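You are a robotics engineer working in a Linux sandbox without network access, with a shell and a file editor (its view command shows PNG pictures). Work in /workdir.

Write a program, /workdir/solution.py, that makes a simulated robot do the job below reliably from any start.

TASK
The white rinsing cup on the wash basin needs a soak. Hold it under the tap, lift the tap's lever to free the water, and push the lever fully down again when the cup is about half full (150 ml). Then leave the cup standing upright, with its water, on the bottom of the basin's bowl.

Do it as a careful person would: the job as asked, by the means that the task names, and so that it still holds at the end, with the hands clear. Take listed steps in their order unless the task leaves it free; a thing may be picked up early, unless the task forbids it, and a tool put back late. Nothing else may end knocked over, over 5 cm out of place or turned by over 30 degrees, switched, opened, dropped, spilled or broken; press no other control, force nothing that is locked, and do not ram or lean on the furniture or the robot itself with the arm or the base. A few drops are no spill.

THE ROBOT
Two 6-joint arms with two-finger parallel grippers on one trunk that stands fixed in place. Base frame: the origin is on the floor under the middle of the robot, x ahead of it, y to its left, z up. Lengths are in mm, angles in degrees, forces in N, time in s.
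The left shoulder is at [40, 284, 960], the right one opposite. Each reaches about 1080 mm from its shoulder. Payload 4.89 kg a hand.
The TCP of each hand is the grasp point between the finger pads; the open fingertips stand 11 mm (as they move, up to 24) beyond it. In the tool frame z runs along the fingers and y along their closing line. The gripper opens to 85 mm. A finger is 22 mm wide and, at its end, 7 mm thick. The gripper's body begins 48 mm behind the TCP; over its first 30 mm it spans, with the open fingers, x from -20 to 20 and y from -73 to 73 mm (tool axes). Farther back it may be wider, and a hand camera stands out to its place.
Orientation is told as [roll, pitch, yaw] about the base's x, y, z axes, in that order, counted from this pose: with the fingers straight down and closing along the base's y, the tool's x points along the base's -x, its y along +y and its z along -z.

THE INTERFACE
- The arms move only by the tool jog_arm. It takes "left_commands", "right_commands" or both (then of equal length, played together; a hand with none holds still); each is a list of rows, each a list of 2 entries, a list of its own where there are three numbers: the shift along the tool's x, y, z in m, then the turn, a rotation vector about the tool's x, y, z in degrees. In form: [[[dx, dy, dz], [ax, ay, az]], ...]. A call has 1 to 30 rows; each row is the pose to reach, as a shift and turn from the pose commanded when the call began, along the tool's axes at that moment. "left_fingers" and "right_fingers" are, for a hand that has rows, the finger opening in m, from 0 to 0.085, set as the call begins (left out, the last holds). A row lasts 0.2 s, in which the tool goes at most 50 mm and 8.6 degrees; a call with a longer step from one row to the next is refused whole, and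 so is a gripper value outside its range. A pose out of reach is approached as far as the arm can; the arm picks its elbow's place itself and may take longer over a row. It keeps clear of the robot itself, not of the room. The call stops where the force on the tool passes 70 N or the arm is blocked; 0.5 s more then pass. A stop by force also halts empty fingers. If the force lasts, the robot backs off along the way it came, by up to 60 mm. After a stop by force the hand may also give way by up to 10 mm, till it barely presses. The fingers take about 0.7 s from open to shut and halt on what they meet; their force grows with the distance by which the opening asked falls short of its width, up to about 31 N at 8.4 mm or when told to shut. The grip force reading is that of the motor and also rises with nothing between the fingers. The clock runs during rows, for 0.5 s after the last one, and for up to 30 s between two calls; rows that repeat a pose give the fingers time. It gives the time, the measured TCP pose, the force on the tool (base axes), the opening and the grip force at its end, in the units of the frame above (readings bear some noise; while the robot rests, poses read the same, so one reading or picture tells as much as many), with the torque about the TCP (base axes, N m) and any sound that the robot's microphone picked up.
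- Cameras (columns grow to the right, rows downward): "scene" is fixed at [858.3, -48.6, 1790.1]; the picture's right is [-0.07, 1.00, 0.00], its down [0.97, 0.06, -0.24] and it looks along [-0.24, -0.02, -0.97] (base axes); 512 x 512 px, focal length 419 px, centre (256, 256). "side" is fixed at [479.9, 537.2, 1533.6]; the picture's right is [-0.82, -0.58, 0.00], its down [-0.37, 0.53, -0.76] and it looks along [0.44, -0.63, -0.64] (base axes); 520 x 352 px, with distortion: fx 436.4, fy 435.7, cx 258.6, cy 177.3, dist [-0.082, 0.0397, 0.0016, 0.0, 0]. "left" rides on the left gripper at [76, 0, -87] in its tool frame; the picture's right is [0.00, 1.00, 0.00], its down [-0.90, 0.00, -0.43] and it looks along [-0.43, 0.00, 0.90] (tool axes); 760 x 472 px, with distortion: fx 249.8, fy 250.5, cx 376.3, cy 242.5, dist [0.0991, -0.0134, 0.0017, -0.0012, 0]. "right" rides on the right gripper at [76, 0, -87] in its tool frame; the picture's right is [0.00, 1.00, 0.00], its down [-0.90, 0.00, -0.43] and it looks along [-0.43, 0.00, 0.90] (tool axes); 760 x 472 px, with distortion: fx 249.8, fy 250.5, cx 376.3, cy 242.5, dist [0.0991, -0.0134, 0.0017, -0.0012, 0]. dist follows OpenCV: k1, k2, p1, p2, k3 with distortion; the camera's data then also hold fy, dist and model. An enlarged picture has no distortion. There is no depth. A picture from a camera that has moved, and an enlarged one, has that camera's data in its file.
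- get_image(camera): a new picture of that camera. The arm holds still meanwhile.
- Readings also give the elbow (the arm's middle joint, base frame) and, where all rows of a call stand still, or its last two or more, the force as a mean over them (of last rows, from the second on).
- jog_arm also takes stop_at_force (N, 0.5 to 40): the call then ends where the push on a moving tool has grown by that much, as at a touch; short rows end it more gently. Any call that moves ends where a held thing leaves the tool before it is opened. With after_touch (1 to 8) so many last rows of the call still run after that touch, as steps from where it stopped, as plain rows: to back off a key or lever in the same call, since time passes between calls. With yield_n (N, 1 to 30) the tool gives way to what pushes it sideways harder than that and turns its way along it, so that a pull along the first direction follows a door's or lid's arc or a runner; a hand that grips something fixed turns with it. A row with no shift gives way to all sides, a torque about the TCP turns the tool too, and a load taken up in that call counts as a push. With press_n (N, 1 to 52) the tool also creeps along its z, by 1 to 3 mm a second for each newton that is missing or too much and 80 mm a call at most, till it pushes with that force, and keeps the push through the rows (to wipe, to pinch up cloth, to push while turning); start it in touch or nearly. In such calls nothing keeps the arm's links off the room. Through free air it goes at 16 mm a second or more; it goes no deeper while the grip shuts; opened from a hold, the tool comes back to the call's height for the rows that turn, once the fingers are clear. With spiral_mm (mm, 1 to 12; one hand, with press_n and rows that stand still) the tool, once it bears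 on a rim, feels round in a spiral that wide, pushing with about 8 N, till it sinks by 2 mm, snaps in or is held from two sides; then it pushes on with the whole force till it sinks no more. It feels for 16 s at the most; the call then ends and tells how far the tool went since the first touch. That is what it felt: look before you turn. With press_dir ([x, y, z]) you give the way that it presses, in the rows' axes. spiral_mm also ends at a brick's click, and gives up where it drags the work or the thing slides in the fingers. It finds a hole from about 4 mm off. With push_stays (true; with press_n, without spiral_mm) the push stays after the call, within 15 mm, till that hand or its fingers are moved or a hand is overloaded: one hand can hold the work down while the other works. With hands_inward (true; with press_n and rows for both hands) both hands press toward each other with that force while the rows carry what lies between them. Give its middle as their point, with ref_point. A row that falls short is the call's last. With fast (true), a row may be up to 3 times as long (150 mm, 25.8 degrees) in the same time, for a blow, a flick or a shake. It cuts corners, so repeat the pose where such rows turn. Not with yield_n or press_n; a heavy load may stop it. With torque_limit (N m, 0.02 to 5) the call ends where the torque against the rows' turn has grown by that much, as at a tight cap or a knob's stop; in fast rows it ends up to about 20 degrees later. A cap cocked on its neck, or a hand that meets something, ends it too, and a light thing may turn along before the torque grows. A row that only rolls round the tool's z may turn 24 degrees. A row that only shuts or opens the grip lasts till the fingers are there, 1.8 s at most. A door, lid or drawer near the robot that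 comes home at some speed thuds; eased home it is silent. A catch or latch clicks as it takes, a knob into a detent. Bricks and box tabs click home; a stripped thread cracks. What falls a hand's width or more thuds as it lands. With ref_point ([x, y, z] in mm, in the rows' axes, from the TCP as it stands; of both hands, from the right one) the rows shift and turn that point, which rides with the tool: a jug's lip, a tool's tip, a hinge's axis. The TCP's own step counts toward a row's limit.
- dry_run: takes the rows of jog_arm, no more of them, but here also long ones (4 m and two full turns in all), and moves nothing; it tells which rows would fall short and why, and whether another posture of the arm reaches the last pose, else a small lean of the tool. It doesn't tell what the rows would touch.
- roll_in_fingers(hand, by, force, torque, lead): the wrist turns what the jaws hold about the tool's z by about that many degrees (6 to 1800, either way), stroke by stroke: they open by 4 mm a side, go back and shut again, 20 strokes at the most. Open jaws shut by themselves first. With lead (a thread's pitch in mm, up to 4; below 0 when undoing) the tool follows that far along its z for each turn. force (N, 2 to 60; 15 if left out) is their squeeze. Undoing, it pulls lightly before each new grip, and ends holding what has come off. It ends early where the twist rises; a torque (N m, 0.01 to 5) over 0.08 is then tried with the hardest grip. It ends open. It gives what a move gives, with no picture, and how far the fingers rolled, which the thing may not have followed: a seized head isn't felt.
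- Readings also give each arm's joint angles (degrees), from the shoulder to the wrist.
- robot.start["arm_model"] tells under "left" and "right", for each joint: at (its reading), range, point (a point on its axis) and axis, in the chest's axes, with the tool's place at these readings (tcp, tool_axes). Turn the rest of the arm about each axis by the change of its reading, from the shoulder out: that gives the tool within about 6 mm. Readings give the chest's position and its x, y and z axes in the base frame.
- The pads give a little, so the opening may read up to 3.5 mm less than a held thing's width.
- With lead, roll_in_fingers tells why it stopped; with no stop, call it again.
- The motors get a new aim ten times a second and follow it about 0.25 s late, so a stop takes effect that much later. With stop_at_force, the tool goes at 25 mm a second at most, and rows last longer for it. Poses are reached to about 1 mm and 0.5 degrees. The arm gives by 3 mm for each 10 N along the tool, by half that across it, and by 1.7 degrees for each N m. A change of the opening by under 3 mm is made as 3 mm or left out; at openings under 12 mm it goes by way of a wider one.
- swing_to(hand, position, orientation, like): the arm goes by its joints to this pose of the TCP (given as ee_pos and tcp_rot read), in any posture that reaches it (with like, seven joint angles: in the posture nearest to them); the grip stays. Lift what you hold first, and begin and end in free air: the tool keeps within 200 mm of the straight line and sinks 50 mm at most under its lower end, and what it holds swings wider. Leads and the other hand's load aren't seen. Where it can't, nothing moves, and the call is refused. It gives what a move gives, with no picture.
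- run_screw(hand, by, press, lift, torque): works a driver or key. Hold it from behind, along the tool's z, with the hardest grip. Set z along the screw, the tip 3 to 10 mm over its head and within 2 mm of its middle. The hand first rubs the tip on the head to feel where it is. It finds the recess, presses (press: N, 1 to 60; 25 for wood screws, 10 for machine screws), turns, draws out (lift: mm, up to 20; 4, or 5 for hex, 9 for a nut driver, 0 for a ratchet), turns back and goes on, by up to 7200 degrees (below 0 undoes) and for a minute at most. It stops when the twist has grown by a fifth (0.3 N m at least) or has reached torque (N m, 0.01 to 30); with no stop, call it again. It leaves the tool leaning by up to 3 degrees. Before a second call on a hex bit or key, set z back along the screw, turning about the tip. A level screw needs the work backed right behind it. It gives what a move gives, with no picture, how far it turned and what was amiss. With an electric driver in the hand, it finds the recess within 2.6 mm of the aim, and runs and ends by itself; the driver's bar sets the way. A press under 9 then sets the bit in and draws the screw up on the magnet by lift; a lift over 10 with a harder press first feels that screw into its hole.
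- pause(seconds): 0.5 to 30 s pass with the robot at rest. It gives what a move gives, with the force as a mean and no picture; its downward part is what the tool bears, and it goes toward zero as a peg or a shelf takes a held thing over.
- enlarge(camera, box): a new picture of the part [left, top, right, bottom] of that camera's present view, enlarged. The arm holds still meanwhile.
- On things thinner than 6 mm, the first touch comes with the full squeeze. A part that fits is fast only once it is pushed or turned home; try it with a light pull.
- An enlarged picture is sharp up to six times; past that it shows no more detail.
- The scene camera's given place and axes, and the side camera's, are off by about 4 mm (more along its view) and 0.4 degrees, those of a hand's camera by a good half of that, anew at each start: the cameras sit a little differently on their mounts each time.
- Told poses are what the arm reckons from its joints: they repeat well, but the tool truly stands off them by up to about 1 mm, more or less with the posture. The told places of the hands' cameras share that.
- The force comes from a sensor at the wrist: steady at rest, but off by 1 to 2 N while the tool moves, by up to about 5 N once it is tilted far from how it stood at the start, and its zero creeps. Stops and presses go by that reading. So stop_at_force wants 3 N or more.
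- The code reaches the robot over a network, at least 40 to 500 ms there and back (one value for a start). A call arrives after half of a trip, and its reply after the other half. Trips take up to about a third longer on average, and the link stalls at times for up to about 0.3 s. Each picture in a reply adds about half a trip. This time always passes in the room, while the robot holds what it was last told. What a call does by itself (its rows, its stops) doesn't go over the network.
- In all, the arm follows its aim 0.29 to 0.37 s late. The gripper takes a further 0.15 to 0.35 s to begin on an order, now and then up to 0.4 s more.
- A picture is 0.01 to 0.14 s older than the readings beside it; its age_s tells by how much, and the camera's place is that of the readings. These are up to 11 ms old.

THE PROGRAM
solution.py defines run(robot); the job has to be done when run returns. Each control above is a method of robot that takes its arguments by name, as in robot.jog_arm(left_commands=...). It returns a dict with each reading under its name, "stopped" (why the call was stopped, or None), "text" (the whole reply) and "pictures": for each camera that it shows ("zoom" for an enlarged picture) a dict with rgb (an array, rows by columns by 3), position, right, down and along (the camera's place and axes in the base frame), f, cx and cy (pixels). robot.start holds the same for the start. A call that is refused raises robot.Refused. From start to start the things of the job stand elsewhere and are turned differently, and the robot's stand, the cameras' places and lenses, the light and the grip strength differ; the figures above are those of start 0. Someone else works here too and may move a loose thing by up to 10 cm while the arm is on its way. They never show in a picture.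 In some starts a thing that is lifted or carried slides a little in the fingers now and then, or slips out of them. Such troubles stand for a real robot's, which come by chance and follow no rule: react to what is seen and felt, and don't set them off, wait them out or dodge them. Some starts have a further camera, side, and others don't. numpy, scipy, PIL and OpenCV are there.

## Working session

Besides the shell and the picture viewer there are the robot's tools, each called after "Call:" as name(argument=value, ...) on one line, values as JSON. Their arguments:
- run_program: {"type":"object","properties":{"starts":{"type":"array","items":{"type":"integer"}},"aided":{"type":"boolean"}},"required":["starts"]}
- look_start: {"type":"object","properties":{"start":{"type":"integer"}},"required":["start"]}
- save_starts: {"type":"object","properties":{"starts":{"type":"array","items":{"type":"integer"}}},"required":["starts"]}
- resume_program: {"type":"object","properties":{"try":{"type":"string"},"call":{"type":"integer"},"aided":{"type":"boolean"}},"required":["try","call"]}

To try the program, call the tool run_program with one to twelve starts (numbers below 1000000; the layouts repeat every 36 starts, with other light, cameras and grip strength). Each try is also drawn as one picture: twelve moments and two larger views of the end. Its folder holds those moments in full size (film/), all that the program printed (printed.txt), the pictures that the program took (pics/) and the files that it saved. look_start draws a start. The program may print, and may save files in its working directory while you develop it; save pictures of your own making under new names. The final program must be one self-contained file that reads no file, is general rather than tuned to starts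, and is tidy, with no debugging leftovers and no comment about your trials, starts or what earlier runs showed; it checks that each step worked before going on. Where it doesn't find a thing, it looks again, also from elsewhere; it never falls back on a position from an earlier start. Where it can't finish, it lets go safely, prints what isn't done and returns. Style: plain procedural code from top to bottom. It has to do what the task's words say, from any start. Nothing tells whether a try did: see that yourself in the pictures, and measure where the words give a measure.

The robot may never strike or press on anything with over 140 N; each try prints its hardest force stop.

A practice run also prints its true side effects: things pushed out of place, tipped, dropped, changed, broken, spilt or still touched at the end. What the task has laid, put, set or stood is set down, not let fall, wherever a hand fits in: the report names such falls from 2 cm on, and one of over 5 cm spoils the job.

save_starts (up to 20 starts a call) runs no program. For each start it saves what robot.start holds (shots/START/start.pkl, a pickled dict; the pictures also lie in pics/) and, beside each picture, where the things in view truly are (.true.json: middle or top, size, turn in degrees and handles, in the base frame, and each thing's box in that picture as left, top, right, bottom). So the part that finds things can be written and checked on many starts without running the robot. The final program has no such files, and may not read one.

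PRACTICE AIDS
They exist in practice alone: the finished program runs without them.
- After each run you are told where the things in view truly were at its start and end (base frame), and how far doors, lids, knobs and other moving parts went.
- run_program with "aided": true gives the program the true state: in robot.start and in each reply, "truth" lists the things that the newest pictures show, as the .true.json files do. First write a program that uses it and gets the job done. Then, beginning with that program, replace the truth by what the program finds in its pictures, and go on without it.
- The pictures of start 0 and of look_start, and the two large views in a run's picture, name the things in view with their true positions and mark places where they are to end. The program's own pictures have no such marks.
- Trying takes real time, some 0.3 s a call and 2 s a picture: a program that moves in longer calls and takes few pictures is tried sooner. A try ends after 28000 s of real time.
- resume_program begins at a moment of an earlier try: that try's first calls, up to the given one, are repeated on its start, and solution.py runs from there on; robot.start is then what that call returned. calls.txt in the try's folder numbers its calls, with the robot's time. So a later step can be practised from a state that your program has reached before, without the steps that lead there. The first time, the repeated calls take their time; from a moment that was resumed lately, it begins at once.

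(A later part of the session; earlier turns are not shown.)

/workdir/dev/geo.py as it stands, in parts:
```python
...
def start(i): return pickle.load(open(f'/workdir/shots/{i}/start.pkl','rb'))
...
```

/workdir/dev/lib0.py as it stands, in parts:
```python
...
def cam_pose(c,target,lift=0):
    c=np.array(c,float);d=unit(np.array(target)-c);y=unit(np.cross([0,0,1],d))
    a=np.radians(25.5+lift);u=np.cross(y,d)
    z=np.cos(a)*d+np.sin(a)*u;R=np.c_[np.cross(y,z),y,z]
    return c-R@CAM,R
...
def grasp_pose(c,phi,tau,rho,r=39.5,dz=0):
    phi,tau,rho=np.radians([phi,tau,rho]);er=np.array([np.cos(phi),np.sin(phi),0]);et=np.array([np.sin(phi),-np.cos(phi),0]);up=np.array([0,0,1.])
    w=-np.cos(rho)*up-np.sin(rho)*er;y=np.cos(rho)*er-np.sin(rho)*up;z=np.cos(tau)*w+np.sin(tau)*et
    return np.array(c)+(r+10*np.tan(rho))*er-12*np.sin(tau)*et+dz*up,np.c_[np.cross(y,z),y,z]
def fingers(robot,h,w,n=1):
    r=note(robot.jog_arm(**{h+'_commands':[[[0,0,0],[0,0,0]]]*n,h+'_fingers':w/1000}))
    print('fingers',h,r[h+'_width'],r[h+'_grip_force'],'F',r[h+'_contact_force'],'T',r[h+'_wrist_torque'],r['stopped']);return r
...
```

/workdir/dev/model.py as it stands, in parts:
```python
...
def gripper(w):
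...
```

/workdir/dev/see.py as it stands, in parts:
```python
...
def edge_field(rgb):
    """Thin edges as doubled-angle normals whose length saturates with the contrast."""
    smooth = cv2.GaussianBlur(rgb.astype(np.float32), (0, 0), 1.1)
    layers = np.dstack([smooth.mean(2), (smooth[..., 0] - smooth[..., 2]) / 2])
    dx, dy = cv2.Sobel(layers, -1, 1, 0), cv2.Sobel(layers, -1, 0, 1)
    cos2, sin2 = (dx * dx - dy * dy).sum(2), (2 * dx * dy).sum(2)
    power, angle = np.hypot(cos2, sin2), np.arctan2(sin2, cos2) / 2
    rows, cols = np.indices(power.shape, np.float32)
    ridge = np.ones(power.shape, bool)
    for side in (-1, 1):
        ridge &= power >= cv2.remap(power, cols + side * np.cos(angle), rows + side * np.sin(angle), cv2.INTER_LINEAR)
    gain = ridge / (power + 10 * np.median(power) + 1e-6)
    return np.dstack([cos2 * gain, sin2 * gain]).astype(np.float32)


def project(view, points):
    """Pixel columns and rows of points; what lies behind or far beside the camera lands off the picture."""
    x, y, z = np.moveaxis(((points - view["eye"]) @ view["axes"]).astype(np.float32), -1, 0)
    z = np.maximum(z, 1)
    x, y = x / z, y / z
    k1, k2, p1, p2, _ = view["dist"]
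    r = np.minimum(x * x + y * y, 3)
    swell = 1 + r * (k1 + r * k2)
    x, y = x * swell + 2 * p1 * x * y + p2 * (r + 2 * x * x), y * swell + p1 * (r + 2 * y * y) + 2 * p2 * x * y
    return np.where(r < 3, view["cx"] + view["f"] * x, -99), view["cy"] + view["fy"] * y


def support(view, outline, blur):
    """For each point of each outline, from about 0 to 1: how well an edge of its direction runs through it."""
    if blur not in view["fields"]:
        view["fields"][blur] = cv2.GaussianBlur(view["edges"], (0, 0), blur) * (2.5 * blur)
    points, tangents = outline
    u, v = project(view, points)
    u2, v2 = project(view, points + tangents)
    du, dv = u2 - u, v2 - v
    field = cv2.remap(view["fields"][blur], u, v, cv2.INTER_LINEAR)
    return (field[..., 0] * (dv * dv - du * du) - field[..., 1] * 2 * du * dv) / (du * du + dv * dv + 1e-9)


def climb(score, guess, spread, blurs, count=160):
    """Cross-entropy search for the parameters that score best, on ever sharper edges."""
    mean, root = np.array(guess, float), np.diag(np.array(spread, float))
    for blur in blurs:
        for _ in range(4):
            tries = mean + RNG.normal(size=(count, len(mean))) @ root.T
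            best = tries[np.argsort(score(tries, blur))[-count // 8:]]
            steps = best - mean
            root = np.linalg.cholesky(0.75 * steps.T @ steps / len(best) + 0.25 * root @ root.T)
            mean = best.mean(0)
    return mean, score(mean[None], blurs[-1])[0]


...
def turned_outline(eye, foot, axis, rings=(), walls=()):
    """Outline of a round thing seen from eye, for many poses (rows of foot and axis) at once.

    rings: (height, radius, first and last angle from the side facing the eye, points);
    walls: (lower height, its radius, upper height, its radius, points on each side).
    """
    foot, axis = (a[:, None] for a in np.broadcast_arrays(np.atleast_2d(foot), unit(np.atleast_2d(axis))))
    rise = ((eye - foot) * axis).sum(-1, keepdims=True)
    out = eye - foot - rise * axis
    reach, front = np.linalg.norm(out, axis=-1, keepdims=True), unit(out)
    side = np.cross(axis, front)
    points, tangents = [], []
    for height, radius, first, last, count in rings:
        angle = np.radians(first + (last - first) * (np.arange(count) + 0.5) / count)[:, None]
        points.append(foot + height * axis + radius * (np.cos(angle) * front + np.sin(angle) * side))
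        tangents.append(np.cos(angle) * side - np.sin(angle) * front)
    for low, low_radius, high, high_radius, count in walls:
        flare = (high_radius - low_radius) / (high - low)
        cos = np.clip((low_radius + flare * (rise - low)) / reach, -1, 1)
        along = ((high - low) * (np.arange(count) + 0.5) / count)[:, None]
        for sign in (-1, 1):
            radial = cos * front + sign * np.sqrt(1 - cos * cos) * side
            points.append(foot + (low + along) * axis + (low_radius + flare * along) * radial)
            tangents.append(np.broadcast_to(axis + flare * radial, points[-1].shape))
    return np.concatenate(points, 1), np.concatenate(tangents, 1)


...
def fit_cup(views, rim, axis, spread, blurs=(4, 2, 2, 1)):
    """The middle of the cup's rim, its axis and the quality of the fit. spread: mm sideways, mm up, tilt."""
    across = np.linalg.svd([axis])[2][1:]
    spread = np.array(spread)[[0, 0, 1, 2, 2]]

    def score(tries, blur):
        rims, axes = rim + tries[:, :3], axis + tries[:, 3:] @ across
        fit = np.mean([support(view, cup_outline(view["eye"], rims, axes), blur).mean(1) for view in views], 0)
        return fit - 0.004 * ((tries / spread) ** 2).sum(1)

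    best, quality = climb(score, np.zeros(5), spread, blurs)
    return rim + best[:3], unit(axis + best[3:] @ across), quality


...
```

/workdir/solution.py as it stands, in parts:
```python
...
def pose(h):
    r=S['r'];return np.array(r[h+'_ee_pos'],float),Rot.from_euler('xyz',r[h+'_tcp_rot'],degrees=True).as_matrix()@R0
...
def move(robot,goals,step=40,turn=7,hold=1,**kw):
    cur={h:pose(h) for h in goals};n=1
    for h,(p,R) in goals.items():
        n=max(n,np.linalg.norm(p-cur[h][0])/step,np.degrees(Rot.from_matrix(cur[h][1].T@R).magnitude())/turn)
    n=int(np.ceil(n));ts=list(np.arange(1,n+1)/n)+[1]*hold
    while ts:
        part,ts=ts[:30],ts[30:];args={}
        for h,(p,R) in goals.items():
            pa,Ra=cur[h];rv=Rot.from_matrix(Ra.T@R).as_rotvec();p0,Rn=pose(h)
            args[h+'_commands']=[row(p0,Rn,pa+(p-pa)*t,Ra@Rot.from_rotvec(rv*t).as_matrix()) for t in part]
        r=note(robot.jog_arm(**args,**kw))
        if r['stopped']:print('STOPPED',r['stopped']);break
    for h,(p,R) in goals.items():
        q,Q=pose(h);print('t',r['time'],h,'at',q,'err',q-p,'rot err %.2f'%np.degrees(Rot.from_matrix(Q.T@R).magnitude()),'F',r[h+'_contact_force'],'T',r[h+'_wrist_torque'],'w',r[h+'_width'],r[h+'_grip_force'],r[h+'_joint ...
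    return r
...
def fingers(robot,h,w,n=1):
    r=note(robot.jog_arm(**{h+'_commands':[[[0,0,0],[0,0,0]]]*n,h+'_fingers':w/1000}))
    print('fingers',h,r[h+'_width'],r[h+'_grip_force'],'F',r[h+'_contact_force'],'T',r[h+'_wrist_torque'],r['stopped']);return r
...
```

View /workdir/v/a.png

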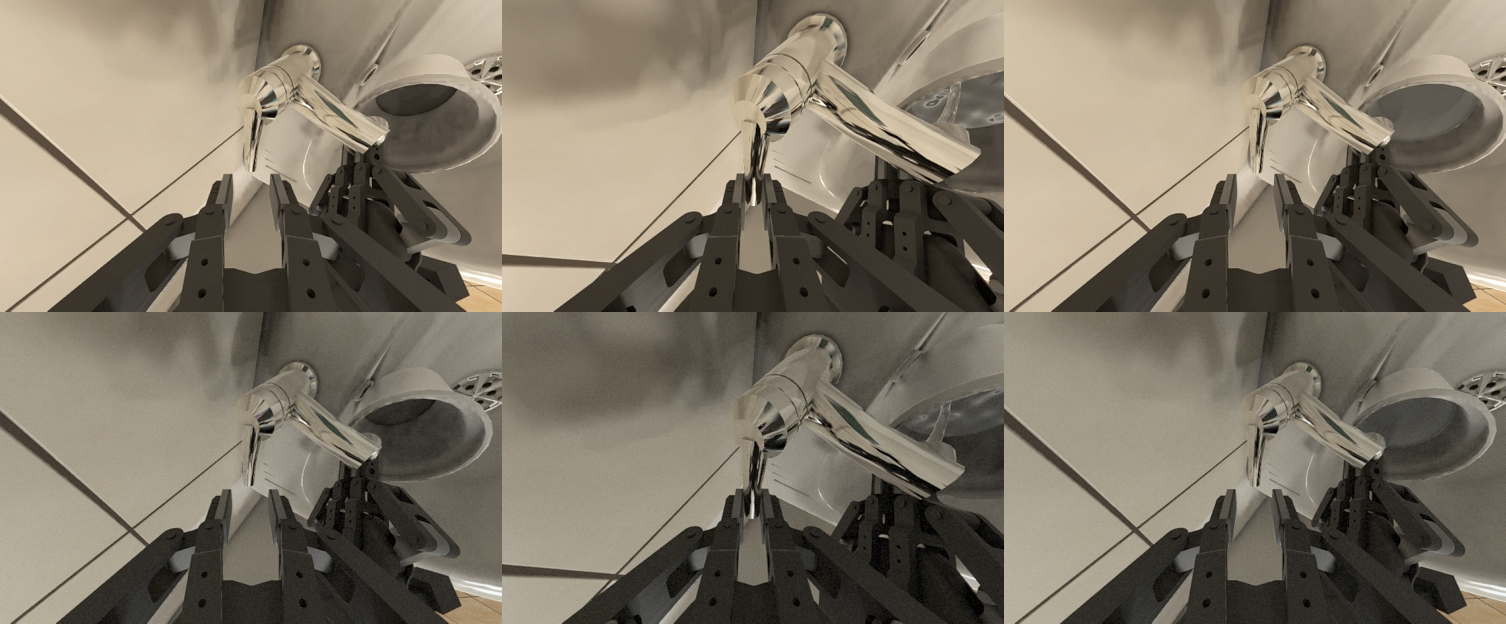

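```bash
cd /workdir/dev && python - <<'EOF'
import pickle
L=pickle.load(open('../runs/013_start0/log.pkl','rb'))
for t,p,r in L[:8]: print(t,r['time'],p.get('age_s'),[k for k in p])
print([k for k in L[3][2]])
EOF
cat > main.py <<'EOF'
"""Half fill the rinsing cup at the tap and stand it on the bottom of the basin's bowl.

The left hand holds the cup by its rim; the right hand works the lever and watches the water rise.
Things are found by fitting their outlines to the edges in the pictures.
Lengths are in mm, angles in degrees, water in ml. Places are given in the basin's frame:
origin on the floor under the drain, x toward the wall, y to the left, z up.
"""
import cv2
import numpy as np
from scipy.spatial.transform import Rotation

HANDS = ("left", "right")
UP = np.array([0.0, 0.0, 1.0])
RNG = np.random.default_rng(0)

# A hand camera's place and its axes (right, down, along) in the tool frame, and edges of the open gripper.
LENS = np.array([75.8, 0.0, -86.6])
LENS_AXES = np.array([[0.0, -0.9026, -0.4305], [1.0, 0.0, 0.0], [0.0, -0.4305, 0.9026]])
GRIPPER_LINES = [[(8, 42.6, 11.6), (-8.5, 42.6, 11.4)], [(-10.6, 42.6, 8), (-10.7, 42.6, -25)],
                 [(11.2, 49.2, 6), (11.2, 49.2, 0)], [(12, 14, -48.9), (12, 7.7, -48.9), (11.8, 0, -50.8)]]

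# The basin's left half: outer rim, edge of the bowl, joint with the wall.
BASIN_LINES = [
    [(x, y, 789) for x, y in [(200, 253), (50, 253), (-30, 248), (-91, 236), (-140, 206), (-173, 164), (-195, 109),
                              (-206, 45), (-206, 0)]],
    [(x, y, 803) for x, y in [(50, 204), (0, 207), (-51, 203), (-101, 179), (-132, 141), (-152, 81), (-156, 30), (-156, 0)]],
    [(230, 200, 826), (230, 0, 826)]]
DRAIN = np.array([0.2, -0.5, 672.3])
NOZZLE = np.array([91.0, 3.7, 870.0])
LEVER_TIP = np.array([163.3, 61.8, 935.7])
LEVER_KNEE = np.array([172.6, 33.0, 927.6])
LEVER_PIVOT = np.array([183.0, 4.0, 905.0])
LEVER_HINGE = np.array([0.9435, 0.3312, 0.0])

# Places of the middle of the cup's rim.
RIM_ON_LEDGE = 916
RIM_ON_DRAIN = 772
OVER_BOWL = np.array([20.0, 15.0, 858.0])
UNDER_TAP = np.array([67.0, 3.0, 855.0])

WANTED_WATER = 150
STATE = {}


class CupLost(Exception):
    """The cup is no longer in the fingers."""


# ---------------------------------------------------------------- geometry

def unit(v):
    v = np.asarray(v, float)
    return v / np.linalg.norm(v, axis=-1, keepdims=True)


def turn_about(axis, degrees):
    return Rotation.from_rotvec(axis * degrees, degrees=True).as_matrix()


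def turn_onto(a, b):
    """The shortest turn that brings direction a onto direction b."""
    return Rotation.from_quat([*np.cross(a, b), 1 + a @ b]).as_matrix()


def tilt_of(axis):
    return np.degrees(np.arccos(np.clip(axis[2], -1, 1)))


def to_basin(place, axes):
    return (place - STATE["origin"]) @ STATE["turn"], STATE["turn"].T @ axes


def to_base(place, axes):
    return STATE["origin"] + STATE["turn"] @ place, STATE["turn"] @ axes


def shift_basin(stand):
    """Move the basin's frame by x, y, z and yaw, given in that frame."""
    STATE["origin"], STATE["turn"] = to_base(stand[:3], turn_about(UP, stand[3]))


def camera_pose(eye, target):
    """The tool pose that puts a hand's camera at eye and points it at target."""
    along = unit(np.subtract(target, eye))
    right = unit(np.cross(UP, along))
    axes = np.c_[right, np.cross(along, right), along] @ LENS_AXES.T
    return eye - axes @ LENS, axes


def pinch_pose(rim, axis, bearing, radius=39.5):
    """The tool pose that pinches the cup's wall on the side given by bearing, leaning outward and back."""
    axes = turn_about(np.array([0, 1, 0]), 180) @ turn_about(np.array([1, 0, 0]), 17) @ turn_about(np.array([0, 1, 0]), -30)
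    turn = turn_onto(UP, axis) @ turn_about(UP, bearing - 90)
    return rim + turn @ (-6, radius + 3, -5), turn @ axes


def lever_pose(lift=0.0, back=0.0):
    """The tool pose that holds the lever lifted by that angle, or stands back from it."""
    rod = unit(LEVER_TIP - LEVER_KNEE)
    along = turn_about(rod, -57) @ unit(LEVER_HINGE - (LEVER_HINGE @ rod) * rod)
    closing = np.cross(rod, along)
    along = unit(along + 0.035 * rod)
    turn = turn_about(LEVER_HINGE, lift)
    place = LEVER_TIP - 12 * rod - (13 + back) * along
    return LEVER_PIVOT + turn @ (place - LEVER_PIVOT), turn @ np.c_[np.cross(closing, along), closing, along]
EOF
python - <<'EOF'
import sys;sys.path.insert(0,'.')
from main import *
import lib0
np.set_printoptions(precision=3,suppress=True)
for ph in(90,60):
    print(pinch_pose(np.zeros(3),UP,ph));print(lib0.grasp_pose(np.zeros(3),ph,30,17,dz=-5))
print(lever_pose());print(lib0.lever_pose(57,2,12))
print(camera_pose(np.array([-50,-110,1020.]),[110,10,840]));print(lib0.cam_pose([-50,-110,1020],[110,10,840]))
EOF
```

```text
start 0.0 0.053 ['position', 'right', 'down', 'along', 'f', 'cx', 'cy', 'fy', 'dist', 'model', 'age_s', 'rgb', 'cam']
start 0.0 0.048 ['position', 'right', 'down', 'along', 'f', 'cx', 'cy', 'fy', 'dist', 'model', 'age_s', 'rgb', 'cam']
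survey 3.5 0.053 ['position', 'right', 'down', 'along', 'f', 'cx', 'cy', 'fy', 'dist', 'model', 'age_s', 'rgb', 'cam']
survey 3.5 0.037 ['position', 'right', 'down', 'along', 'f', 'cx', 'cy', 'fy', 'dist', 'model', 'age_s', 'rgb', 'cam']
hover 7.0 0.041 ['position', 'right', 'down', 'along', 'f', 'cx', 'cy', 'fy', 'dist', 'model', 'age_s', 'rgb', 'cam']
astride 10.7 0.051 ['position', 'right', 'down', 'along', 'f', 'cx', 'cy', 'fy', 'dist', 'model', 'age_s', 'rgb', 'cam']
held 17.2 0.025 ['position', 'right', 'down', 'along', 'f', 'cx', 'cy', 'fy', 'dist', 'model', 'age_s', 'rgb', 'cam']
held 23.6 0.026 ['position', 'right', 'down', 'along', 'f', 'cx', 'cy', 'fy', 'dist', 'model', 'age_s', 'rgb', 'cam']
['stopped', 'time', 'left_ee_pos', 'left_tcp_rot', 'left_contact_force', 'left_wrist_torque', 'left_width', 'left_grip_force', 'left_joint angles', 'left_elbow', 'right_ee_pos', 'right_tcp_rot', 'right_contact_force', 'right_wrist_torque', 'right_width', 'right_grip_force', 'right_joint angles', 'right_elbow', "left joints allow a turn about the tool's z of", "right joints allow a turn about the tool's z of", 'chest position', 'chest axes', 'truth']
(array([-6. , 42.5, -5. ]), array([[-0.866,  0.   ,  0.5  ],
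       [-0.146,  0.956, -0.253],
       [-0.478, -0.292, -0.828]]))
(array([-6.   , 42.557, -5.   ]), array([[-0.866,  0.   ,  0.5  ],
       [-0.146,  0.956, -0.253],
       [-0.478, -0.292, -0.828]]))
(array([16.054, 39.806, -5.   ]), array([[-0.823,  0.478,  0.306],
       [ 0.306,  0.828, -0.469],
       [-0.478, -0.292, -0.828]]))
(array([16.083, 39.856, -5.   ]), array([[-0.823,  0.478,  0.306],
       [ 0.306,  0.828, -0.469],
       [-0.478, -0.292, -0.828]]))
(array([159.334,  50.824, 921.999]), array([[ 0.317,  0.751,  0.579],
       [-0.92 ,  0.392, -0.004],
       [-0.23 , -0.531,  0.815]]))
(array([160.663,  45.669, 943.401]), array([[ 0.332, -0.838,  0.433],
       [-0.9  , -0.144,  0.412],
       [-0.283, -0.526, -0.802]]))
(array([ 32.547, -48.09 , 969.024]), array([[-0.739, -0.6  ,  0.306],
       [-0.554,  0.8  ,  0.23 ],
       [-0.383,  0.   , -0.924]]))
(array([ 32.816, -47.888, 968.73 ]), array([[-0.739, -0.6  ,  0.306],
       [-0.554,  0.8  ,  0.23 ],
       [-0.383,  0.   , -0.924]]))
```

```bash
cd /workdir/dev && sed -i 's/turn_about(rod, -57)/turn_about(rod, 57)/' main.py && cat >> main.py <<'EOF'


# ---------------------------------------------------------------- fitting outlines to pictures

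def make_view(picture, frame, offset=(0, 0, 0)):
    """A picture with its camera's data in the given frame; offset corrects the camera's place along its own axes."""
    origin, turn = frame
    axes = turn.T @ np.array([picture["right"], picture["down"], picture["along"]], float).T
    view = {key: float(picture[key]) for key in ("f", "cx", "cy")}
    view.update(fy=float(picture.get("fy", picture["f"])), dist=[float(k) for k in picture.get("dist", [0] * 5)],
                eye=(picture["position"] - origin) @ turn + axes @ offset, axes=axes, rgb=picture["rgb"], fields={})
    return view


def edge_field(rgb):
    """Thin edges as doubled-angle normals whose length saturates with the contrast."""
    smooth = cv2.GaussianBlur(rgb.astype(np.float32), (0, 0), 1.1)
    layers = np.dstack([smooth.mean(2), (smooth[..., 0] - smooth[..., 2]) / 2])
    dx, dy = cv2.Sobel(layers, -1, 1, 0), cv2.Sobel(layers, -1, 0, 1)
    cos2, sin2 = (dx * dx - dy * dy).sum(2), (2 * dx * dy).sum(2)
    power, angle = np.hypot(cos2, sin2), np.arctan2(sin2, cos2) / 2
    rows, cols = np.indices(power.shape, np.float32)
    ridge = np.ones(power.shape, bool)
    for side in (-1, 1):
        ridge &= power >= cv2.remap(power, cols + side * np.cos(angle), rows + side * np.sin(angle), cv2.INTER_LINEAR)
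    gain = ridge / (power + 10 * np.median(power) + 1e-6)
    return np.dstack([cos2 * gain, sin2 * gain]).astype(np.float32)


def project(view, points):
    """Pixel columns and rows of points; what lies behind or far beside the camera lands off the picture."""
    x, y, z = np.moveaxis(((points - view["eye"]) @ view["axes"]).astype(np.float32), -1, 0)
    z = np.maximum(z, 1)
    x, y = x / z, y / z
    k1, k2, p1, p2, _ = view["dist"]
    r = np.minimum(x * x + y * y, 3)
    swell = 1 + r * (k1 + r * k2)
    x, y = x * swell + 2 * p1 * x * y + p2 * (r + 2 * x * x), y * swell + p1 * (r + 2 * y * y) + 2 * p2 * x * y
    return np.where(r < 3, view["cx"] + view["f"] * x, -99), view["cy"] + view["fy"] * y


def support(view, outline, blur):
    """For each point of each outline, from about 0 to 1: how well an edge of its direction runs through it."""
    fields = view["fields"]
    if not fields:
        fields[0] = edge_field(view["rgb"])
    if blur not in fields:
        fields[blur] = cv2.GaussianBlur(fields[0], (0, 0), blur) * (2.5 * blur)
    points, tangents = outline
    u, v = project(view, points)
    u2, v2 = project(view, points + tangents)
    du, dv = u2 - u, v2 - v
    field = cv2.remap(fields[blur], u, v, cv2.INTER_LINEAR)
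    return (field[..., 0] * (dv * dv - du * du) - field[..., 1] * 2 * du * dv) / (du * du + dv * dv + 1e-9)


def climb(score, guess, spread, blurs, count=160):
    """Cross-entropy search for the parameters that score best, on ever sharper edges."""
    mean, root = np.array(guess, float), np.diag(np.array(spread, float))
    for blur in blurs:
        for _ in range(4):
            tries = mean + RNG.normal(size=(count, len(mean))) @ root.T
            best = tries[np.argsort(score(tries, blur))[-count // 8:]]
            steps = best - mean
            root = np.linalg.cholesky(0.75 * steps.T @ steps / len(best) + 0.25 * root @ root.T)
            mean = best.mean(0)
    return mean, score(mean[None], blurs[-1])[0]


def mirrored_outline(lines, spacing):
    """Points and tangents along polylines and along their mirror images in y."""
    points, tangents = [], []
    for line in [np.array(line) * (1, side, 1) for line in lines for side in (-1, 1)]:
        for a, b in zip(line, line[1:]):
            count = max(1, round(np.linalg.norm(b - a) / spacing))
            points += [a + (b - a) * (i + 0.5) / count for i in range(count)]
            tangents += [unit(b - a)] * count
    return np.array(points), np.array(tangents)


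def round_outline(eye, foot, axis, rings=(), walls=()):
    """Outline of a round thing seen from eye, for many poses (rows of foot and axis) at once.

    rings: (height, radius, first and last angle from the side facing the eye, points);
    walls: (lower height, its radius, upper height, its radius, points on each side).
    """
    foot, axis = (a[:, None] for a in np.broadcast_arrays(np.atleast_2d(foot), unit(np.atleast_2d(axis))))
    rise = ((eye - foot) * axis).sum(-1, keepdims=True)
    out = eye - foot - rise * axis
    reach, front = np.linalg.norm(out, axis=-1, keepdims=True), unit(out)
    side = np.cross(axis, front)
    points, tangents = [], []
    for height, radius, first, last, count in rings:
        angle = np.radians(first + (last - first) * (np.arange(count) + 0.5) / count)[:, None]
        points.append(foot + height * axis + radius * (np.cos(angle) * front + np.sin(angle) * side))
        tangents.append(np.cos(angle) * side - np.sin(angle) * front)
    for low, low_radius, high, high_radius, count in walls:
        flare = (high_radius - low_radius) / (high - low)
        cos = np.clip((low_radius + flare * (rise - low)) / reach, -1, 1)
        along = ((high - low) * (np.arange(count) + 0.5) / count)[:, None]
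        for sign in (-1, 1):
            radial = cos * front + sign * np.sqrt(1 - cos * cos) * side
            points.append(foot + (low + along) * axis + (low_radius + flare * along) * radial)
            tangents.append(np.broadcast_to(axis + flare * radial, points[-1].shape))
    return np.concatenate(points, 1), np.concatenate(tangents, 1)


def joined(outlines):
    return tuple(np.vstack([outline[i].reshape(-1, 3) for outline in outlines]) for i in (0, 1))


def placed(outline, stands):
    """An outline moved to many stands (rows of x, y, z and yaw)."""
    turns = turn_about(UP, stands[:, 3:]).transpose(0, 2, 1)
    return outline[0] @ turns + stands[:, None, :3], outline[1] @ turns


def cup_outline(eye, rim, axis):
    rings = [(0, 41.5, -80, 80, 22), (-1, 43.7, 80, 280, 26), (-9.5, 43.8, -80, 80, 14), (-93.8, 33.7, -80, 80, 16)]
    return round_outline(eye, rim, axis, rings, [(-90, 34.1, -18, 38.8, 12)])


def drain_outline(eye):
    around = np.radians(np.arange(30, 360, 60))
    holes = DRAIN + 12 * np.c_[np.cos(around), np.sin(around), np.zeros(6)]
    return joined([round_outline(eye, DRAIN, UP, [(0, 25.9, -180, 180, 30)]),
                   round_outline(eye, holes, UP, [(0, 2.9, -180, 180, 6)])])


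def tap_outline(eye):
    """Body, lever, spout and nozzle of the tap, and the overflow ring under it."""
    body = [(822, 26.2, -90, 90, 14), (882.4, 21.8, -80, 80, 12), (896.4, 21.8, -80, 80, 12), (910.3, 21.6, -180, 180, 18)]
    return joined([
        round_outline(eye, (183.7, 3.5, 0), UP, body, [(832, 22.3, 905, 22, 10)]),
        round_outline(eye, LEVER_KNEE, LEVER_TIP - LEVER_KNEE, [(31.3, 5.5, -180, 180, 8)], [(0, 5.5, 31, 5.5, 10)]),
        round_outline(eye, (155, 5.1, 863.8), (-69.3, -1.4, 27.6), [(74.6, 10.9, -180, 180, 12)], [(0, 12.2, 65, 10.9, 10)]),
        round_outline(eye, NOZZLE, UP, [(0, 8.2, -100, 100, 6)]),
        round_outline(eye, (112.4, -0.4, 772), (-1, 0, 0.4), [(0, 7.5, -180, 180, 12)])])


def whole_basin_outline(eye):
    return joined([tap_outline(eye), drain_outline(eye), mirrored_outline(BASIN_LINES, 30)])


def mount_error(view):
    """How far a hand camera sits off its told place, from where its view (in the tool frame) shows the open gripper."""
    points, tangents = mirrored_outline(GRIPPER_LINES, 0.8)

    def score(tries, blur):
        return support(view, (points - (tries @ view["axes"].T)[:, None], tangents), blur).mean(1)

    error, quality = climb(score, [0, 0, 0], [2, 2, 3.5], (4, 2, 1))
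    return error if quality > 0.4 else np.zeros(3)


def search_basin(views):
    """The stand (base frame) of a basin that faces the robot, or None if no stand fits clearly best."""
    outline = mirrored_outline(BASIN_LINES, 30)

    def score(stands, blur):
        outlines = placed(outline, stands)
        return sum(support(view, outlines, blur).sum(1) for view in views)

    x, y, turn = np.mgrid[-100:1150:25, -1000:1001:25, -48:49:8].reshape(3, -1)
    stands = np.c_[x, y, 0 * x, turn + np.degrees(np.arctan2(y, x))][abs(np.hypot(x, y) - 800) < 300]
    scores = np.concatenate([score(part, 7) for part in np.array_split(stands, 20)])
    fits = []
    for _ in range(8):
        guess = stands[np.argmax(scores)]
        scores[np.linalg.norm((stands - guess) * (1, 1, 1, 4), axis=1) < 70] = -np.inf
        fits.append(climb(score, guess, (15, 15, 3, 4), (5, 3, 2), 80))
    best, agreement = max(fits, key=lambda fit: fit[1])
    rivals = [other for stand, other in fits if np.linalg.norm(stand - best) > 70]
    return best if agreement > max([40] + rivals) * 1.3 else None


def fit_fixture(views, outline_from, spread, blurs=(3, 2, 1)):
    """How a fixed part stands off its expected place (x, y, z and yaw), and the quality of the fit."""
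    outlines = [outline_from(view["eye"]) for view in views]

    def score(tries, blur):
        fit = np.mean([support(view, placed(outline, tries), blur).mean(1) for view, outline in zip(views, outlines)], 0)
        return fit - 0.002 * ((tries / spread) ** 2).sum(1)

    return climb(score, np.zeros(4), spread, blurs)


def fit_cup(views, rim, axis, spread, blurs=(4, 2, 2, 1)):
    """The middle of the cup's rim, its axis and the quality of the fit. spread: mm sideways, mm up, tilt."""
    across = np.linalg.svd([axis])[2][1:]
    spread = np.array(spread)[[0, 0, 1, 2, 2]]

    def score(tries, blur):
        rims, axes = rim + tries[:, :3], axis + tries[:, 3:] @ across
        fit = np.mean([support(view, cup_outline(view["eye"], rims, axes), blur).mean(1) for view in views], 0)
        return fit - 0.004 * ((tries / spread) ** 2).sum(1)

    best, quality = climb(score, np.zeros(5), spread, blurs)
    return rim + best[:3], unit(axis + best[3:] @ across), quality


def search_cup(views):
    """The rim and axis of the cup where it rests on the ledge or in the bowl, or None."""
    x, y = np.mgrid[135:200:5, -215:216:5].reshape(2, -1)
    on_ledge = np.c_[x, y, 0 * x + RIM_ON_LEDGE], np.tile(UP, (len(x), 1))
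    x, y, lean = np.mgrid[-40:41:5, -40:41:5, 0.1:0.31:0.1].reshape(3, -1)
    axes = unit(UP - lean[:, None] * np.c_[x, y, 0 * x] / np.maximum(np.hypot(x, y), 12)[:, None])
    in_bowl = np.c_[x, y, RIM_ON_DRAIN - 96 + np.hypot(x, y) / 4] + 96 * axes, axes
    fits = []
    for rims, axes in (on_ledge, in_bowl):
        best = np.argmax(sum(support(view, cup_outline(view["eye"], rims, axes), 3).mean(1) for view in views))
        fits.append(fit_cup(views, rims[best], axes[best], (4, 2, 0.04)))
    rim, axis, quality = max(fits, key=lambda fit: fit[2])
    return (rim, axis) if quality > 0.28 else None


def sight_gap(eye, points, a, b):
    """How closely the lines of sight to the points pass the stretch from a to b."""
    offsets = np.linspace(a, b, 8) - eye
    return np.sqrt(np.maximum((offsets ** 2).sum(1) - (unit(points - eye) @ offsets.T) ** 2, 0)).min(-1)


def water_in(view, rim, axis):
    """The water in the cup under the tap, from the level where its far inner wall turns bluish; 0 if none shows."""
    eye = view["eye"]
    depths = np.arange(10, 92, 0.5)
    radii = 37.5 - 0.066 * depths
    outward = turn_about(UP, np.arange(-20, 70, 1.5)[:, None]) @ unit((rim - eye) * (1, 1, 0))
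    wall = rim - depths[:, None, None] * axis / axis[2] + radii[:, None, None] * outward
    u, v = project(view, wall)
    mouth = wall + (eye - wall) * (((rim - wall) @ axis) / ((eye - wall) @ axis))[..., None]
    height, width = view["rgb"].shape[:2]
    seen = (u > 1) & (u < width - 2) & (v > 1) & (v < height - 2) & (np.linalg.norm(mouth - rim, axis=2) < 37)
    for a, b, radius in (((120, 4, 878), (89, 3.7, 890), 13.5), (NOZZLE, NOZZLE + 15 * UP, 10), (NOZZLE, NOZZLE - 70 * UP, 5)):
        seen &= sight_gap(eye, wall, a, b) > radius
    colour = cv2.remap(cv2.GaussianBlur(view["rgb"].astype(np.float32), (0, 0), 0.8), u, v, cv2.INTER_LINEAR) + 3
    blueness = np.where(seen, np.log(colour[..., 2] / colour[..., 0]), np.nan)
    bands = (blueness[:-2] + blueness[1:-1] + blueness[2:]) / 3
    steps = bands[6:] - bands[:-6]
    counts = np.isfinite(steps).sum(1)
    strength = np.nansum(steps, 1) / np.maximum(counts, 1) * np.sqrt(np.minimum(counts, 16))
    if strength.max() < 0.15:
        return 0.0
    level = np.argmax(strength) + 4
    return np.pi / 3000 * (92.5 - depths[level]) * (31.4 ** 2 + 31.4 * radii[level] + radii[level] ** 2)


# ---------------------------------------------------------------- moving and looking

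def reading(hand, name):
    return STATE["reply"][hand + "_" + name]


def told_pose(hand):
    """The tool's measured place and axes in the base frame."""
    turn = Rotation.from_euler("xyz", reading(hand, "tcp_rot"), degrees=True).as_matrix()
    return np.array(reading(hand, "ee_pos"), float), turn * (-1, 1, -1)


def tool_pose(hand):
    return to_basin(*told_pose(hand))


def aimed_pose(hand):
    return to_basin(*STATE["aim"][hand])


def shifted(pose, shift):
    return pose[0] + shift, pose[1]


def move(robot, goals, speed=200, spin=42, wait=0, **options):
    """Ease the hands to their goals, after a number of rows of waiting. Tells whether they arrived."""
    starts = {hand: STATE["aim"][hand] for hand in goals}
    ends = {hand: to_base(*goals[hand]) for hand in goals}
    turns = {hand: Rotation.from_matrix(starts[hand][1].T @ ends[hand][1]).as_rotvec(degrees=True) for hand in goals}
    seconds = max(max(np.linalg.norm(ends[hand][0] - starts[hand][0]) / speed, np.linalg.norm(turns[hand]) / spin)
                  for hand in goals)
    steps = np.linspace(0, 1, max(2, int(np.ceil(1.5 * seconds / 0.2))) + 1)[1:]
    shares = np.r_[np.zeros(wait), steps * steps * (3 - 2 * steps)]
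    done = 0
    for first in range(0, len(shares), 30):
        part, rows = shares[first:first + 30], {}
        for hand in goals:
            way = ends[hand][0] - starts[hand][0]
            along = way @ STATE["aim"][hand][1] / 1000
            rows[hand + "_commands"] = [[(along * share).tolist(), (turns[hand] * share).tolist()] for share in part - done]
            STATE["aim"][hand] = starts[hand][0] + way * part[-1], starts[hand][1] @ turn_about(turns[hand], part[-1])
        STATE["reply"], done = robot.jog_arm(**rows, **options), part[-1]
        if STATE["reply"]["stopped"]:
            break
    arrived = not STATE["reply"]["stopped"] and all(np.linalg.norm(told_pose(hand)[0] - ends[hand][0]) < 12 for hand in goals)
    if not arrived:
        STATE["aim"].update({hand: told_pose(hand) for hand in goals})
    return arrived


def go(robot, goals, **options):
    """A move that has to arrive."""
    if not move(robot, goals, **options):
        raise RuntimeError(f"the {' and '.join(goals)} hand was held up: {STATE['reply']['stopped'] or 'out of reach'}")


def set_fingers(robot, hand, opening):
    """Ask for an opening and give the width that the fingers come to."""
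    STATE["reply"] = robot.jog_arm(**{hand + "_commands": [[[0, 0, 0], [0, 0, 0]]] * 4, hand + "_fingers": opening / 1000})
    return reading(hand, "width")


def rest(robot, seconds):
    STATE["reply"] = robot.pause(seconds=seconds)


def look(robot, hand):
    picture = robot.get_image(camera=hand)["pictures"][hand]
    return make_view(picture, (STATE["origin"], STATE["turn"]), STATE["mount"][hand])


def lookout(hand, change=0):
    """A pose above the front of the bowl from which a hand sees the basin; change varies it."""
    eye, target = ((-50, 190, 1020), (130, 90, 840)) if hand == "left" else ((-50, -110, 1020), (110, 10, 840))
    return camera_pose(eye + change * np.array([-25, 15, 20]), target + change * np.array([-25, -25, 0]))


# ---------------------------------------------------------------- the steps of the job

def locate_basin(robot):
    """Find the basin from afar, then take its exact stand from close by."""
    base = np.zeros(3), np.eye(3)
    pictures = robot.start["pictures"]
    STATE["mount"] = {hand: mount_error(make_view(pictures[hand], told_pose(hand))) for hand in HANDS}
    views = [make_view(picture, base, STATE["mount"].get(name, np.zeros(3))) for name, picture in pictures.items()]
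    stand = search_basin(views)
    homes = dict(STATE["aim"])
    for yaw in (0, -40, 40):
        if stand is not None:
            break
        turn = turn_about(UP, yaw) @ turn_about(np.array([0, 1, 0]), -45)
        move(robot, {hand: (place + 60 * UP, turn @ axes) for hand, (place, axes) in homes.items()})
        views += [look(robot, hand) for hand in HANDS]
        stand = search_basin(views)
    if stand is None:
        raise RuntimeError("the wash basin was not found")
    shift_basin(stand)
    for change in range(3):
        go(robot, {hand: lookout(hand, change) for hand in HANDS}, speed=240)
        stand, quality = fit_fixture([look(robot, hand) for hand in HANDS], whole_basin_outline, (4, 4, 5, 1.5))
        if quality > 0.18:
            return shift_basin(stand)
    raise RuntimeError("the tap was not found")


def find_cup(robot):
    """Look for the cup with both hands, from several places if need be."""
    for change in range(3):
        go(robot, {hand: lookout(hand, change) for hand in HANDS})
        cup = search_cup([look(robot, hand) for hand in HANDS])
        if cup:
            return cup
    raise RuntimeError("the cup was not found")


def take_cup(robot, cup):
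    """Pinch the cup's rim, checking on the way that the cup is still there. Gives its pose, or None."""
    for _ in range(6):
        bearing = 90 if cup[0][2] > 860 else 60
        above = shifted(pinch_pose(*cup, bearing), 42 * cup[1])
        go(robot, {"left": above}, left_fingers=0.036)
        seen = search_cup([look(robot, "left")])
        if seen and np.linalg.norm(seen[0] - cup[0]) < 5:
            cup = seen
            astride = move(robot, {"left": pinch_pose(*cup, bearing)}, speed=100, stop_at_force=4)
            seen = search_cup([look(robot, "left")])
            if astride and seen and np.linalg.norm(seen[0] - cup[0]) < 4:
                if 5 < set_fingers(robot, "left", 0) < 16:
                    place, axes = pinch_pose(np.zeros(3), UP, 90, 37)
                    STATE["hold"] = -place @ axes, UP @ axes
                    return cup
                set_fingers(robot, "left", 36)
            go(robot, {"left": above}, speed=80)
        cup = seen or find_cup(robot)
    raise RuntimeError("the cup could not be gripped")


def check_hold():
    if reading("left", "width") < 4:
        STATE["hold"] = None
        raise CupLost


def see_hold(views):
    """Update how the cup sits in the fingers from the views, and give its rim and axis."""
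    place, axes = tool_pose("left")
    expected = place + axes @ STATE["hold"][0], axes @ STATE["hold"][1]
    for spread in ((1.5, 4, 0.08), (4, 8, 0.2)):
        rim, axis, quality = fit_cup(views, *expected, spread)
        if quality > 0.25:
            STATE["hold"] = (rim - place) @ axes, axis @ axes
            return rim, axis
    return expected


def holding_pose(rim, bearing):
    """The tool pose that brings the held cup upright with its rim to that place."""
    axes = pinch_pose(rim, UP, bearing)[1]
    axes = turn_onto(axes @ STATE["hold"][1], UP) @ axes
    return rim - axes @ STATE["hold"][0], axes


def carry(robot, rim, bearing, speed):
    arrived = move(robot, {"left": holding_pose(np.array(rim), bearing)}, speed=speed, spin=30)
    if not arrived:
        rest(robot, 1)
    check_hold()
    if not arrived:
        raise RuntimeError("the cup met something on its way")


def lift_cup(robot, rim):
    """Bring the cup from where it was gripped to the free air over the bowl."""
    x, y, z = rim
    if z > 860:
        y = max(y, 118)
        carry(robot, (x - 3, y, z + 1), 90, 50)
        carry(robot, (x - 10, y, z + 16), 90, 50)
        see_hold([look(robot, "left")])
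        carry(robot, (40, 100, 928), 80, 100)
    else:
        carry(robot, (x, y, z + 30), 60, 50)
    carry(robot, OVER_BOWL, 68, 100)


def hold_under_tap(robot):
    """Bring the cup's mouth under the nozzle, upright."""
    see_hold([look(robot, hand) for hand in HANDS])
    for _ in range(4):
        carry(robot, UNDER_TAP, 68, 60)
        rim, axis = see_hold([look(robot, hand) for hand in HANDS])
        if np.linalg.norm(rim - UNDER_TAP) < 3.5 and tilt_of(axis) < 2.5:
            return
    raise RuntimeError("the cup does not stay upright in the fingers")


def measure_water(robot):
    views = [look(robot, hand) for hand in HANDS]
    return water_in(views[1], *see_hold(views))


def grip_lever(robot):
    """Take the lever between the right fingers, coming from the pose in front of it."""
    for _ in range(3):
        stand, quality = fit_fixture([look(robot, "right")], tap_outline, (1.5, 1.5, 1.5, 0.1), (2, 1))
        STATE["lever shift"] = stand[:3] / 2
        if move(robot, {"right": shifted(lever_pose(), STATE["lever shift"])}, speed=80, stop_at_force=10):
            if 10 < set_fingers(robot, "right", 8) < 17:
                return
        leave_lever(robot)
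    raise RuntimeError("the tap's lever could not be gripped")


def leave_lever(robot):
    set_fingers(robot, "right", 30)
    go(robot, {"right": lever_pose(back=50)}, speed=80)


def shut_tap(robot, delay=0.0):
    """After the delay, push the held lever down till it stands against its stop, then ease the push."""
    lifting = unit(np.cross(LEVER_HINGE, lever_pose()[0] - LEVER_PIVOT))
    for lift in (-6, -8, -10):
        goal = shifted(lever_pose(lift), STATE["lever shift"])
        move(robot, {"right": goal}, wait=max(0, round(delay / 0.2)))
        delay = 0
        if (tool_pose("right")[0] - goal[0]) @ lifting > 2.5:
            STATE["tap open"] = False
            break
    move(robot, {"right": shifted(lever_pose(-1.5), STATE["lever shift"])})


def pour(robot, lift, water, flow):
    """Lift the lever, follow the rising water and shut the tap in time. Gives the seconds that it ran."""
    STATE["tap open"] = True
    go(robot, {"right": shifted(lever_pose(lift), STATE["lever shift"])})
    now = STATE["reply"]["time"]
    opened, flows = now - 0.3, []
    while True:
        before, seen = now, measure_water(robot)
        rest(robot, 0.5)
        check_hold()
        now = STATE["reply"]["time"]
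        if seen > water + 20:
            flows.append((seen - water) / ((before + now) / 2 - opened))
            flow = np.median(flows[-3:])
        seconds = (WANTED_WATER - water) / flow
        delay = opened + seconds - now - 0.7
        if delay < now - before:
            shut_tap(robot, delay)
            return max(seconds, seconds - delay)


def fill_cup(robot):
    """Run water into the held cup till it is half full, and see that the tap is tight afterwards."""
    go(robot, {"right": lever_pose(back=50)}, right_fingers=0.03)
    water, lift, flow = measure_water(robot), 5.5, 20
    for _ in range(4):
        if water > WANTED_WATER - 25:
            break
        grip_lever(robot)
        seconds = pour(robot, lift, water, flow)
        leave_lever(robot)
        gain = measure_water(robot) - water
        water += gain
        lift, flow = (lift + 1.5, flow) if gain < 10 else (lift, gain / seconds)
    for _ in range(3):
        rest(robot, 3)
        check_hold()
        before, water = water, measure_water(robot)
        if water < before + 10 and not STATE["tap open"]:
            break
        STATE["tap open"] = True
        grip_lever(robot)
        shut_tap(robot)
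        leave_lever(robot)
        water = measure_water(robot)
    else:
        raise RuntimeError("the tap does not shut")
    if abs(water - WANTED_WATER) > 40:
        print(f"Not as asked: the cup holds about {water:.0f} ml.")
    STATE["filled"] = True
    go(robot, {"right": lookout("right")}, right_fingers=0.085)


def stand_cup(robot):
    """Set the cup on the middle of the drain, the only level spot of the bowl. Gives its pose there, or None."""
    carry(robot, OVER_BOWL, 68, 60)
    views = [look(robot, hand) for hand in HANDS]
    see_hold(views)
    stand, quality = fit_fixture(views[:1], drain_outline, (2, 2, 0.5, 0.3), (2, 1))
    spot = (DRAIN + (stand[:3] if quality > 0.25 else 0)) * (1, 1, 0) + RIM_ON_DRAIN * UP
    for _ in range(2):
        carry(robot, spot + 20 * UP, 60, 60)
        rim, axis = see_hold([look(robot, hand) for hand in HANDS])
    carry(robot, spot + 12 * UP, 60, 60)
    touched = not move(robot, {"left": holding_pose(spot - 12 * UP, 60)}, speed=20, stop_at_force=3)
    check_hold()
    if not touched:
        raise RuntimeError("the bottom of the bowl was not felt")
    move(robot, {"left": shifted(aimed_pose("left"), -1.5 * UP)})
    set_fingers(robot, "left", 36)
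    STATE["hold"] = None
    go(robot, {"left": shifted(aimed_pose("left"), 50 * UP)}, speed=80)
    return search_cup([look(robot, "left")])


def run(robot):
    STATE.update({"reply": robot.start, "origin": np.zeros(3), "turn": np.eye(3),
                  "hold": None, "tap open": False, "filled": False})
    STATE["aim"] = {hand: told_pose(hand) for hand in HANDS}
    try:
        locate_basin(robot)
        cup = find_cup(robot)
        cup = take_cup(robot, cup)
        lift_cup(robot, cup[0])
        hold_under_tap(robot)
        fill_cup(robot)
        cup = stand_cup(robot)
        go(robot, {"left": lookout("left")})
    except RuntimeError as trouble:
        print("Not done:", trouble)
    except CupLost:
        print("Not done: cup lost")
        if STATE["tap open"]:
            shut_tap(robot)
        rest(robot, 2)
        for hand in HANDS:
            look(robot, hand)
EOF
cat > wrap.py <<'EOF'


# ======== development logger (not part of the final program) ========
import pickle as _pk, time as _tm, traceback as _tb
np.set_printoptions(precision=2, suppress=True, linewidth=200)
_LOG, _TXT, _LAST = [], [], {}
def _say(*a): _TXT.append(' '.join(str(x) for x in a))
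def _th(name): return next((t for t in _LAST.get('truth', []) if t['name'] == name), None)
def _true_frame():
    b = _LAST.get('basin')
    return np.array([b['top'][0], b['top'][1], 0.]), turn_about(UP, b['yaw'] + 90)
def _cup():
    c = _th('rinsing cup')
    if not c: return None
    o, R = _true_frame(); return ((np.array(c['centre']) - o) @ R).round(1).tolist(), c['tilt']
def _brief():
    l, k = _th('basin tap lever'), _th('basin tap heat collar')
    return f"cup {_cup()} lever {l and l['now']} collar {k and k['now']}"
class _Proxy:
    def __init__(s, r): s._r = r; s.start = r.start; s.Refused = r.Refused; s._n = 0
    def __getattr__(s, name):
        def call(**kw):
            rep = getattr(s._r, name)(**kw); s._n += name != 'dry_run'
            if rep.get('truth'): _LAST['truth'] = rep['truth']
            if name == 'get_image':
                cam = kw['camera']; p = dict(rep['pictures'][cam]); 
                _LOG.append(dict(n=s._n, cam=cam, pic=p, step=_LAST.get('step'), r={k: v for k, v in STATE['reply'].items() if k not in ('pictures', 'text', 'arm_model')},
                                 truth=_LAST.get('truth'), frame=(STATE['origin'], STATE['turn']), off=STATE['mount'][cam] if cam in STATE['mount'] else None, hold=STATE.get('hold')))
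                if 'keys' not in _LAST: _LAST['keys'] = 1; _say('image reply', list(rep), rep['text'][:300])
            elif 'time' in rep:
                hs = [h for h in HANDS if h + '_commands' in kw] or HANDS
                _say(f"#{s._n} t{rep['time']} {name[:3]}", *[f"{h[0].upper()} {to_basin(np.array(rep[h + '_ee_pos']), np.eye(3))[0].round(1).tolist()} F{rep[h + '_contact_force']} w{rep[h + '_width']}" for h in hs], _brief(), ('STOP ' + rep['stopped'][:150]) if rep['stopped'] else '')
                if 'heard' in rep['text'] or 'sound' in rep['text'] or 'microph' in rep['text']: _say('   TEXT', [l for l in rep['text'].split('\n') if 'heard' in l or 'sound' in l or 'microph' in l])
            return rep
        return call
def _watch(name, show):
    f = globals()[name]
    def g(*a, **k):
        t = _tm.process_time(); r = f(*a, **k); _say('   ', name, show(r, a), '%.2fs' % (_tm.process_time() - t)); return r
    globals()[name] = g
def _step(name):
    if name not in globals(): return
    f = globals()[name]
    def g(*a, **k):
        old = _LAST.get('step'); _LAST['step'] = name; _say('==', name)
        try: return f(*a, **k)
        finally: _LAST['step'] = old
    globals()[name] = g
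def _cupshow(r, a):
    s = f'n{len(a[0])} rim {r[0]} tilt {tilt_of(r[1]):.1f} q {r[2]:.2f}'
    if _th('rinsing cup') and r[2] > .2:
        c = _th('rinsing cup'); s += f" err {r[0] - 48 * r[1] - to_basin(np.array(c['centre']), np.eye(3))[0]} true tilt {c['tilt']}"
    return s
_watch('fit_cup', _cupshow); _watch('fit_fixture', lambda r, a: f'{a[1].__name__} {r[0]} q {r[1]:.2f}'); _watch('search_basin', lambda r, a: r)
_watch('water_in', lambda r, a: '%.0f' % r); _watch('mount_error', lambda r, a: r)
_watch('shift_basin', lambda r, a: (STATE['origin'] - _true_frame()[0], np.degrees(np.arcsin((STATE['turn'].T @ _true_frame()[1])[0, 1])).round(2)) if _LAST.get('basin') else '')
for _n in 'locate_basin find_cup take_cup lift_cup hold_under_tap fill_cup grip_lever pour shut_tap stand_cup right_cup let_go'.split(): _step(_n)
_run = run
def run(robot):
    _LAST['truth'] = robot.start.get('truth', []); _LAST['basin'] = _th('wash basin')
    try: _run(_Proxy(robot))
    except Exception: _say(_tb.format_exc()); print('CRASH', _tb.format_exc()[-300:])
    open('debug.txt', 'w').write('\n'.join(_TXT) + '\n')
    for e in _LOG: e['pic'].pop('rgb')
    _pk.dump(_LOG, open('log.pkl', 'wb'))
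    w = [l.split()[1] for l in _TXT if l.startswith('    water_in')]
    print('water', w[-1:], 't', STATE['reply']['time'])
EOF
cat main.py wrap.py > ../solution.py; ls ../runs/013_start0/pics | head -8; df -h /workdir | tail -1; du -sh ../runs
```

```text
000_left.json
000_left.png
000_right.json
000_right.png
000_scene.json
000_scene.png
000_side.json
000_side.png
/dev/vda        252G  3.0G   79G   4% /
744M	../runs
```

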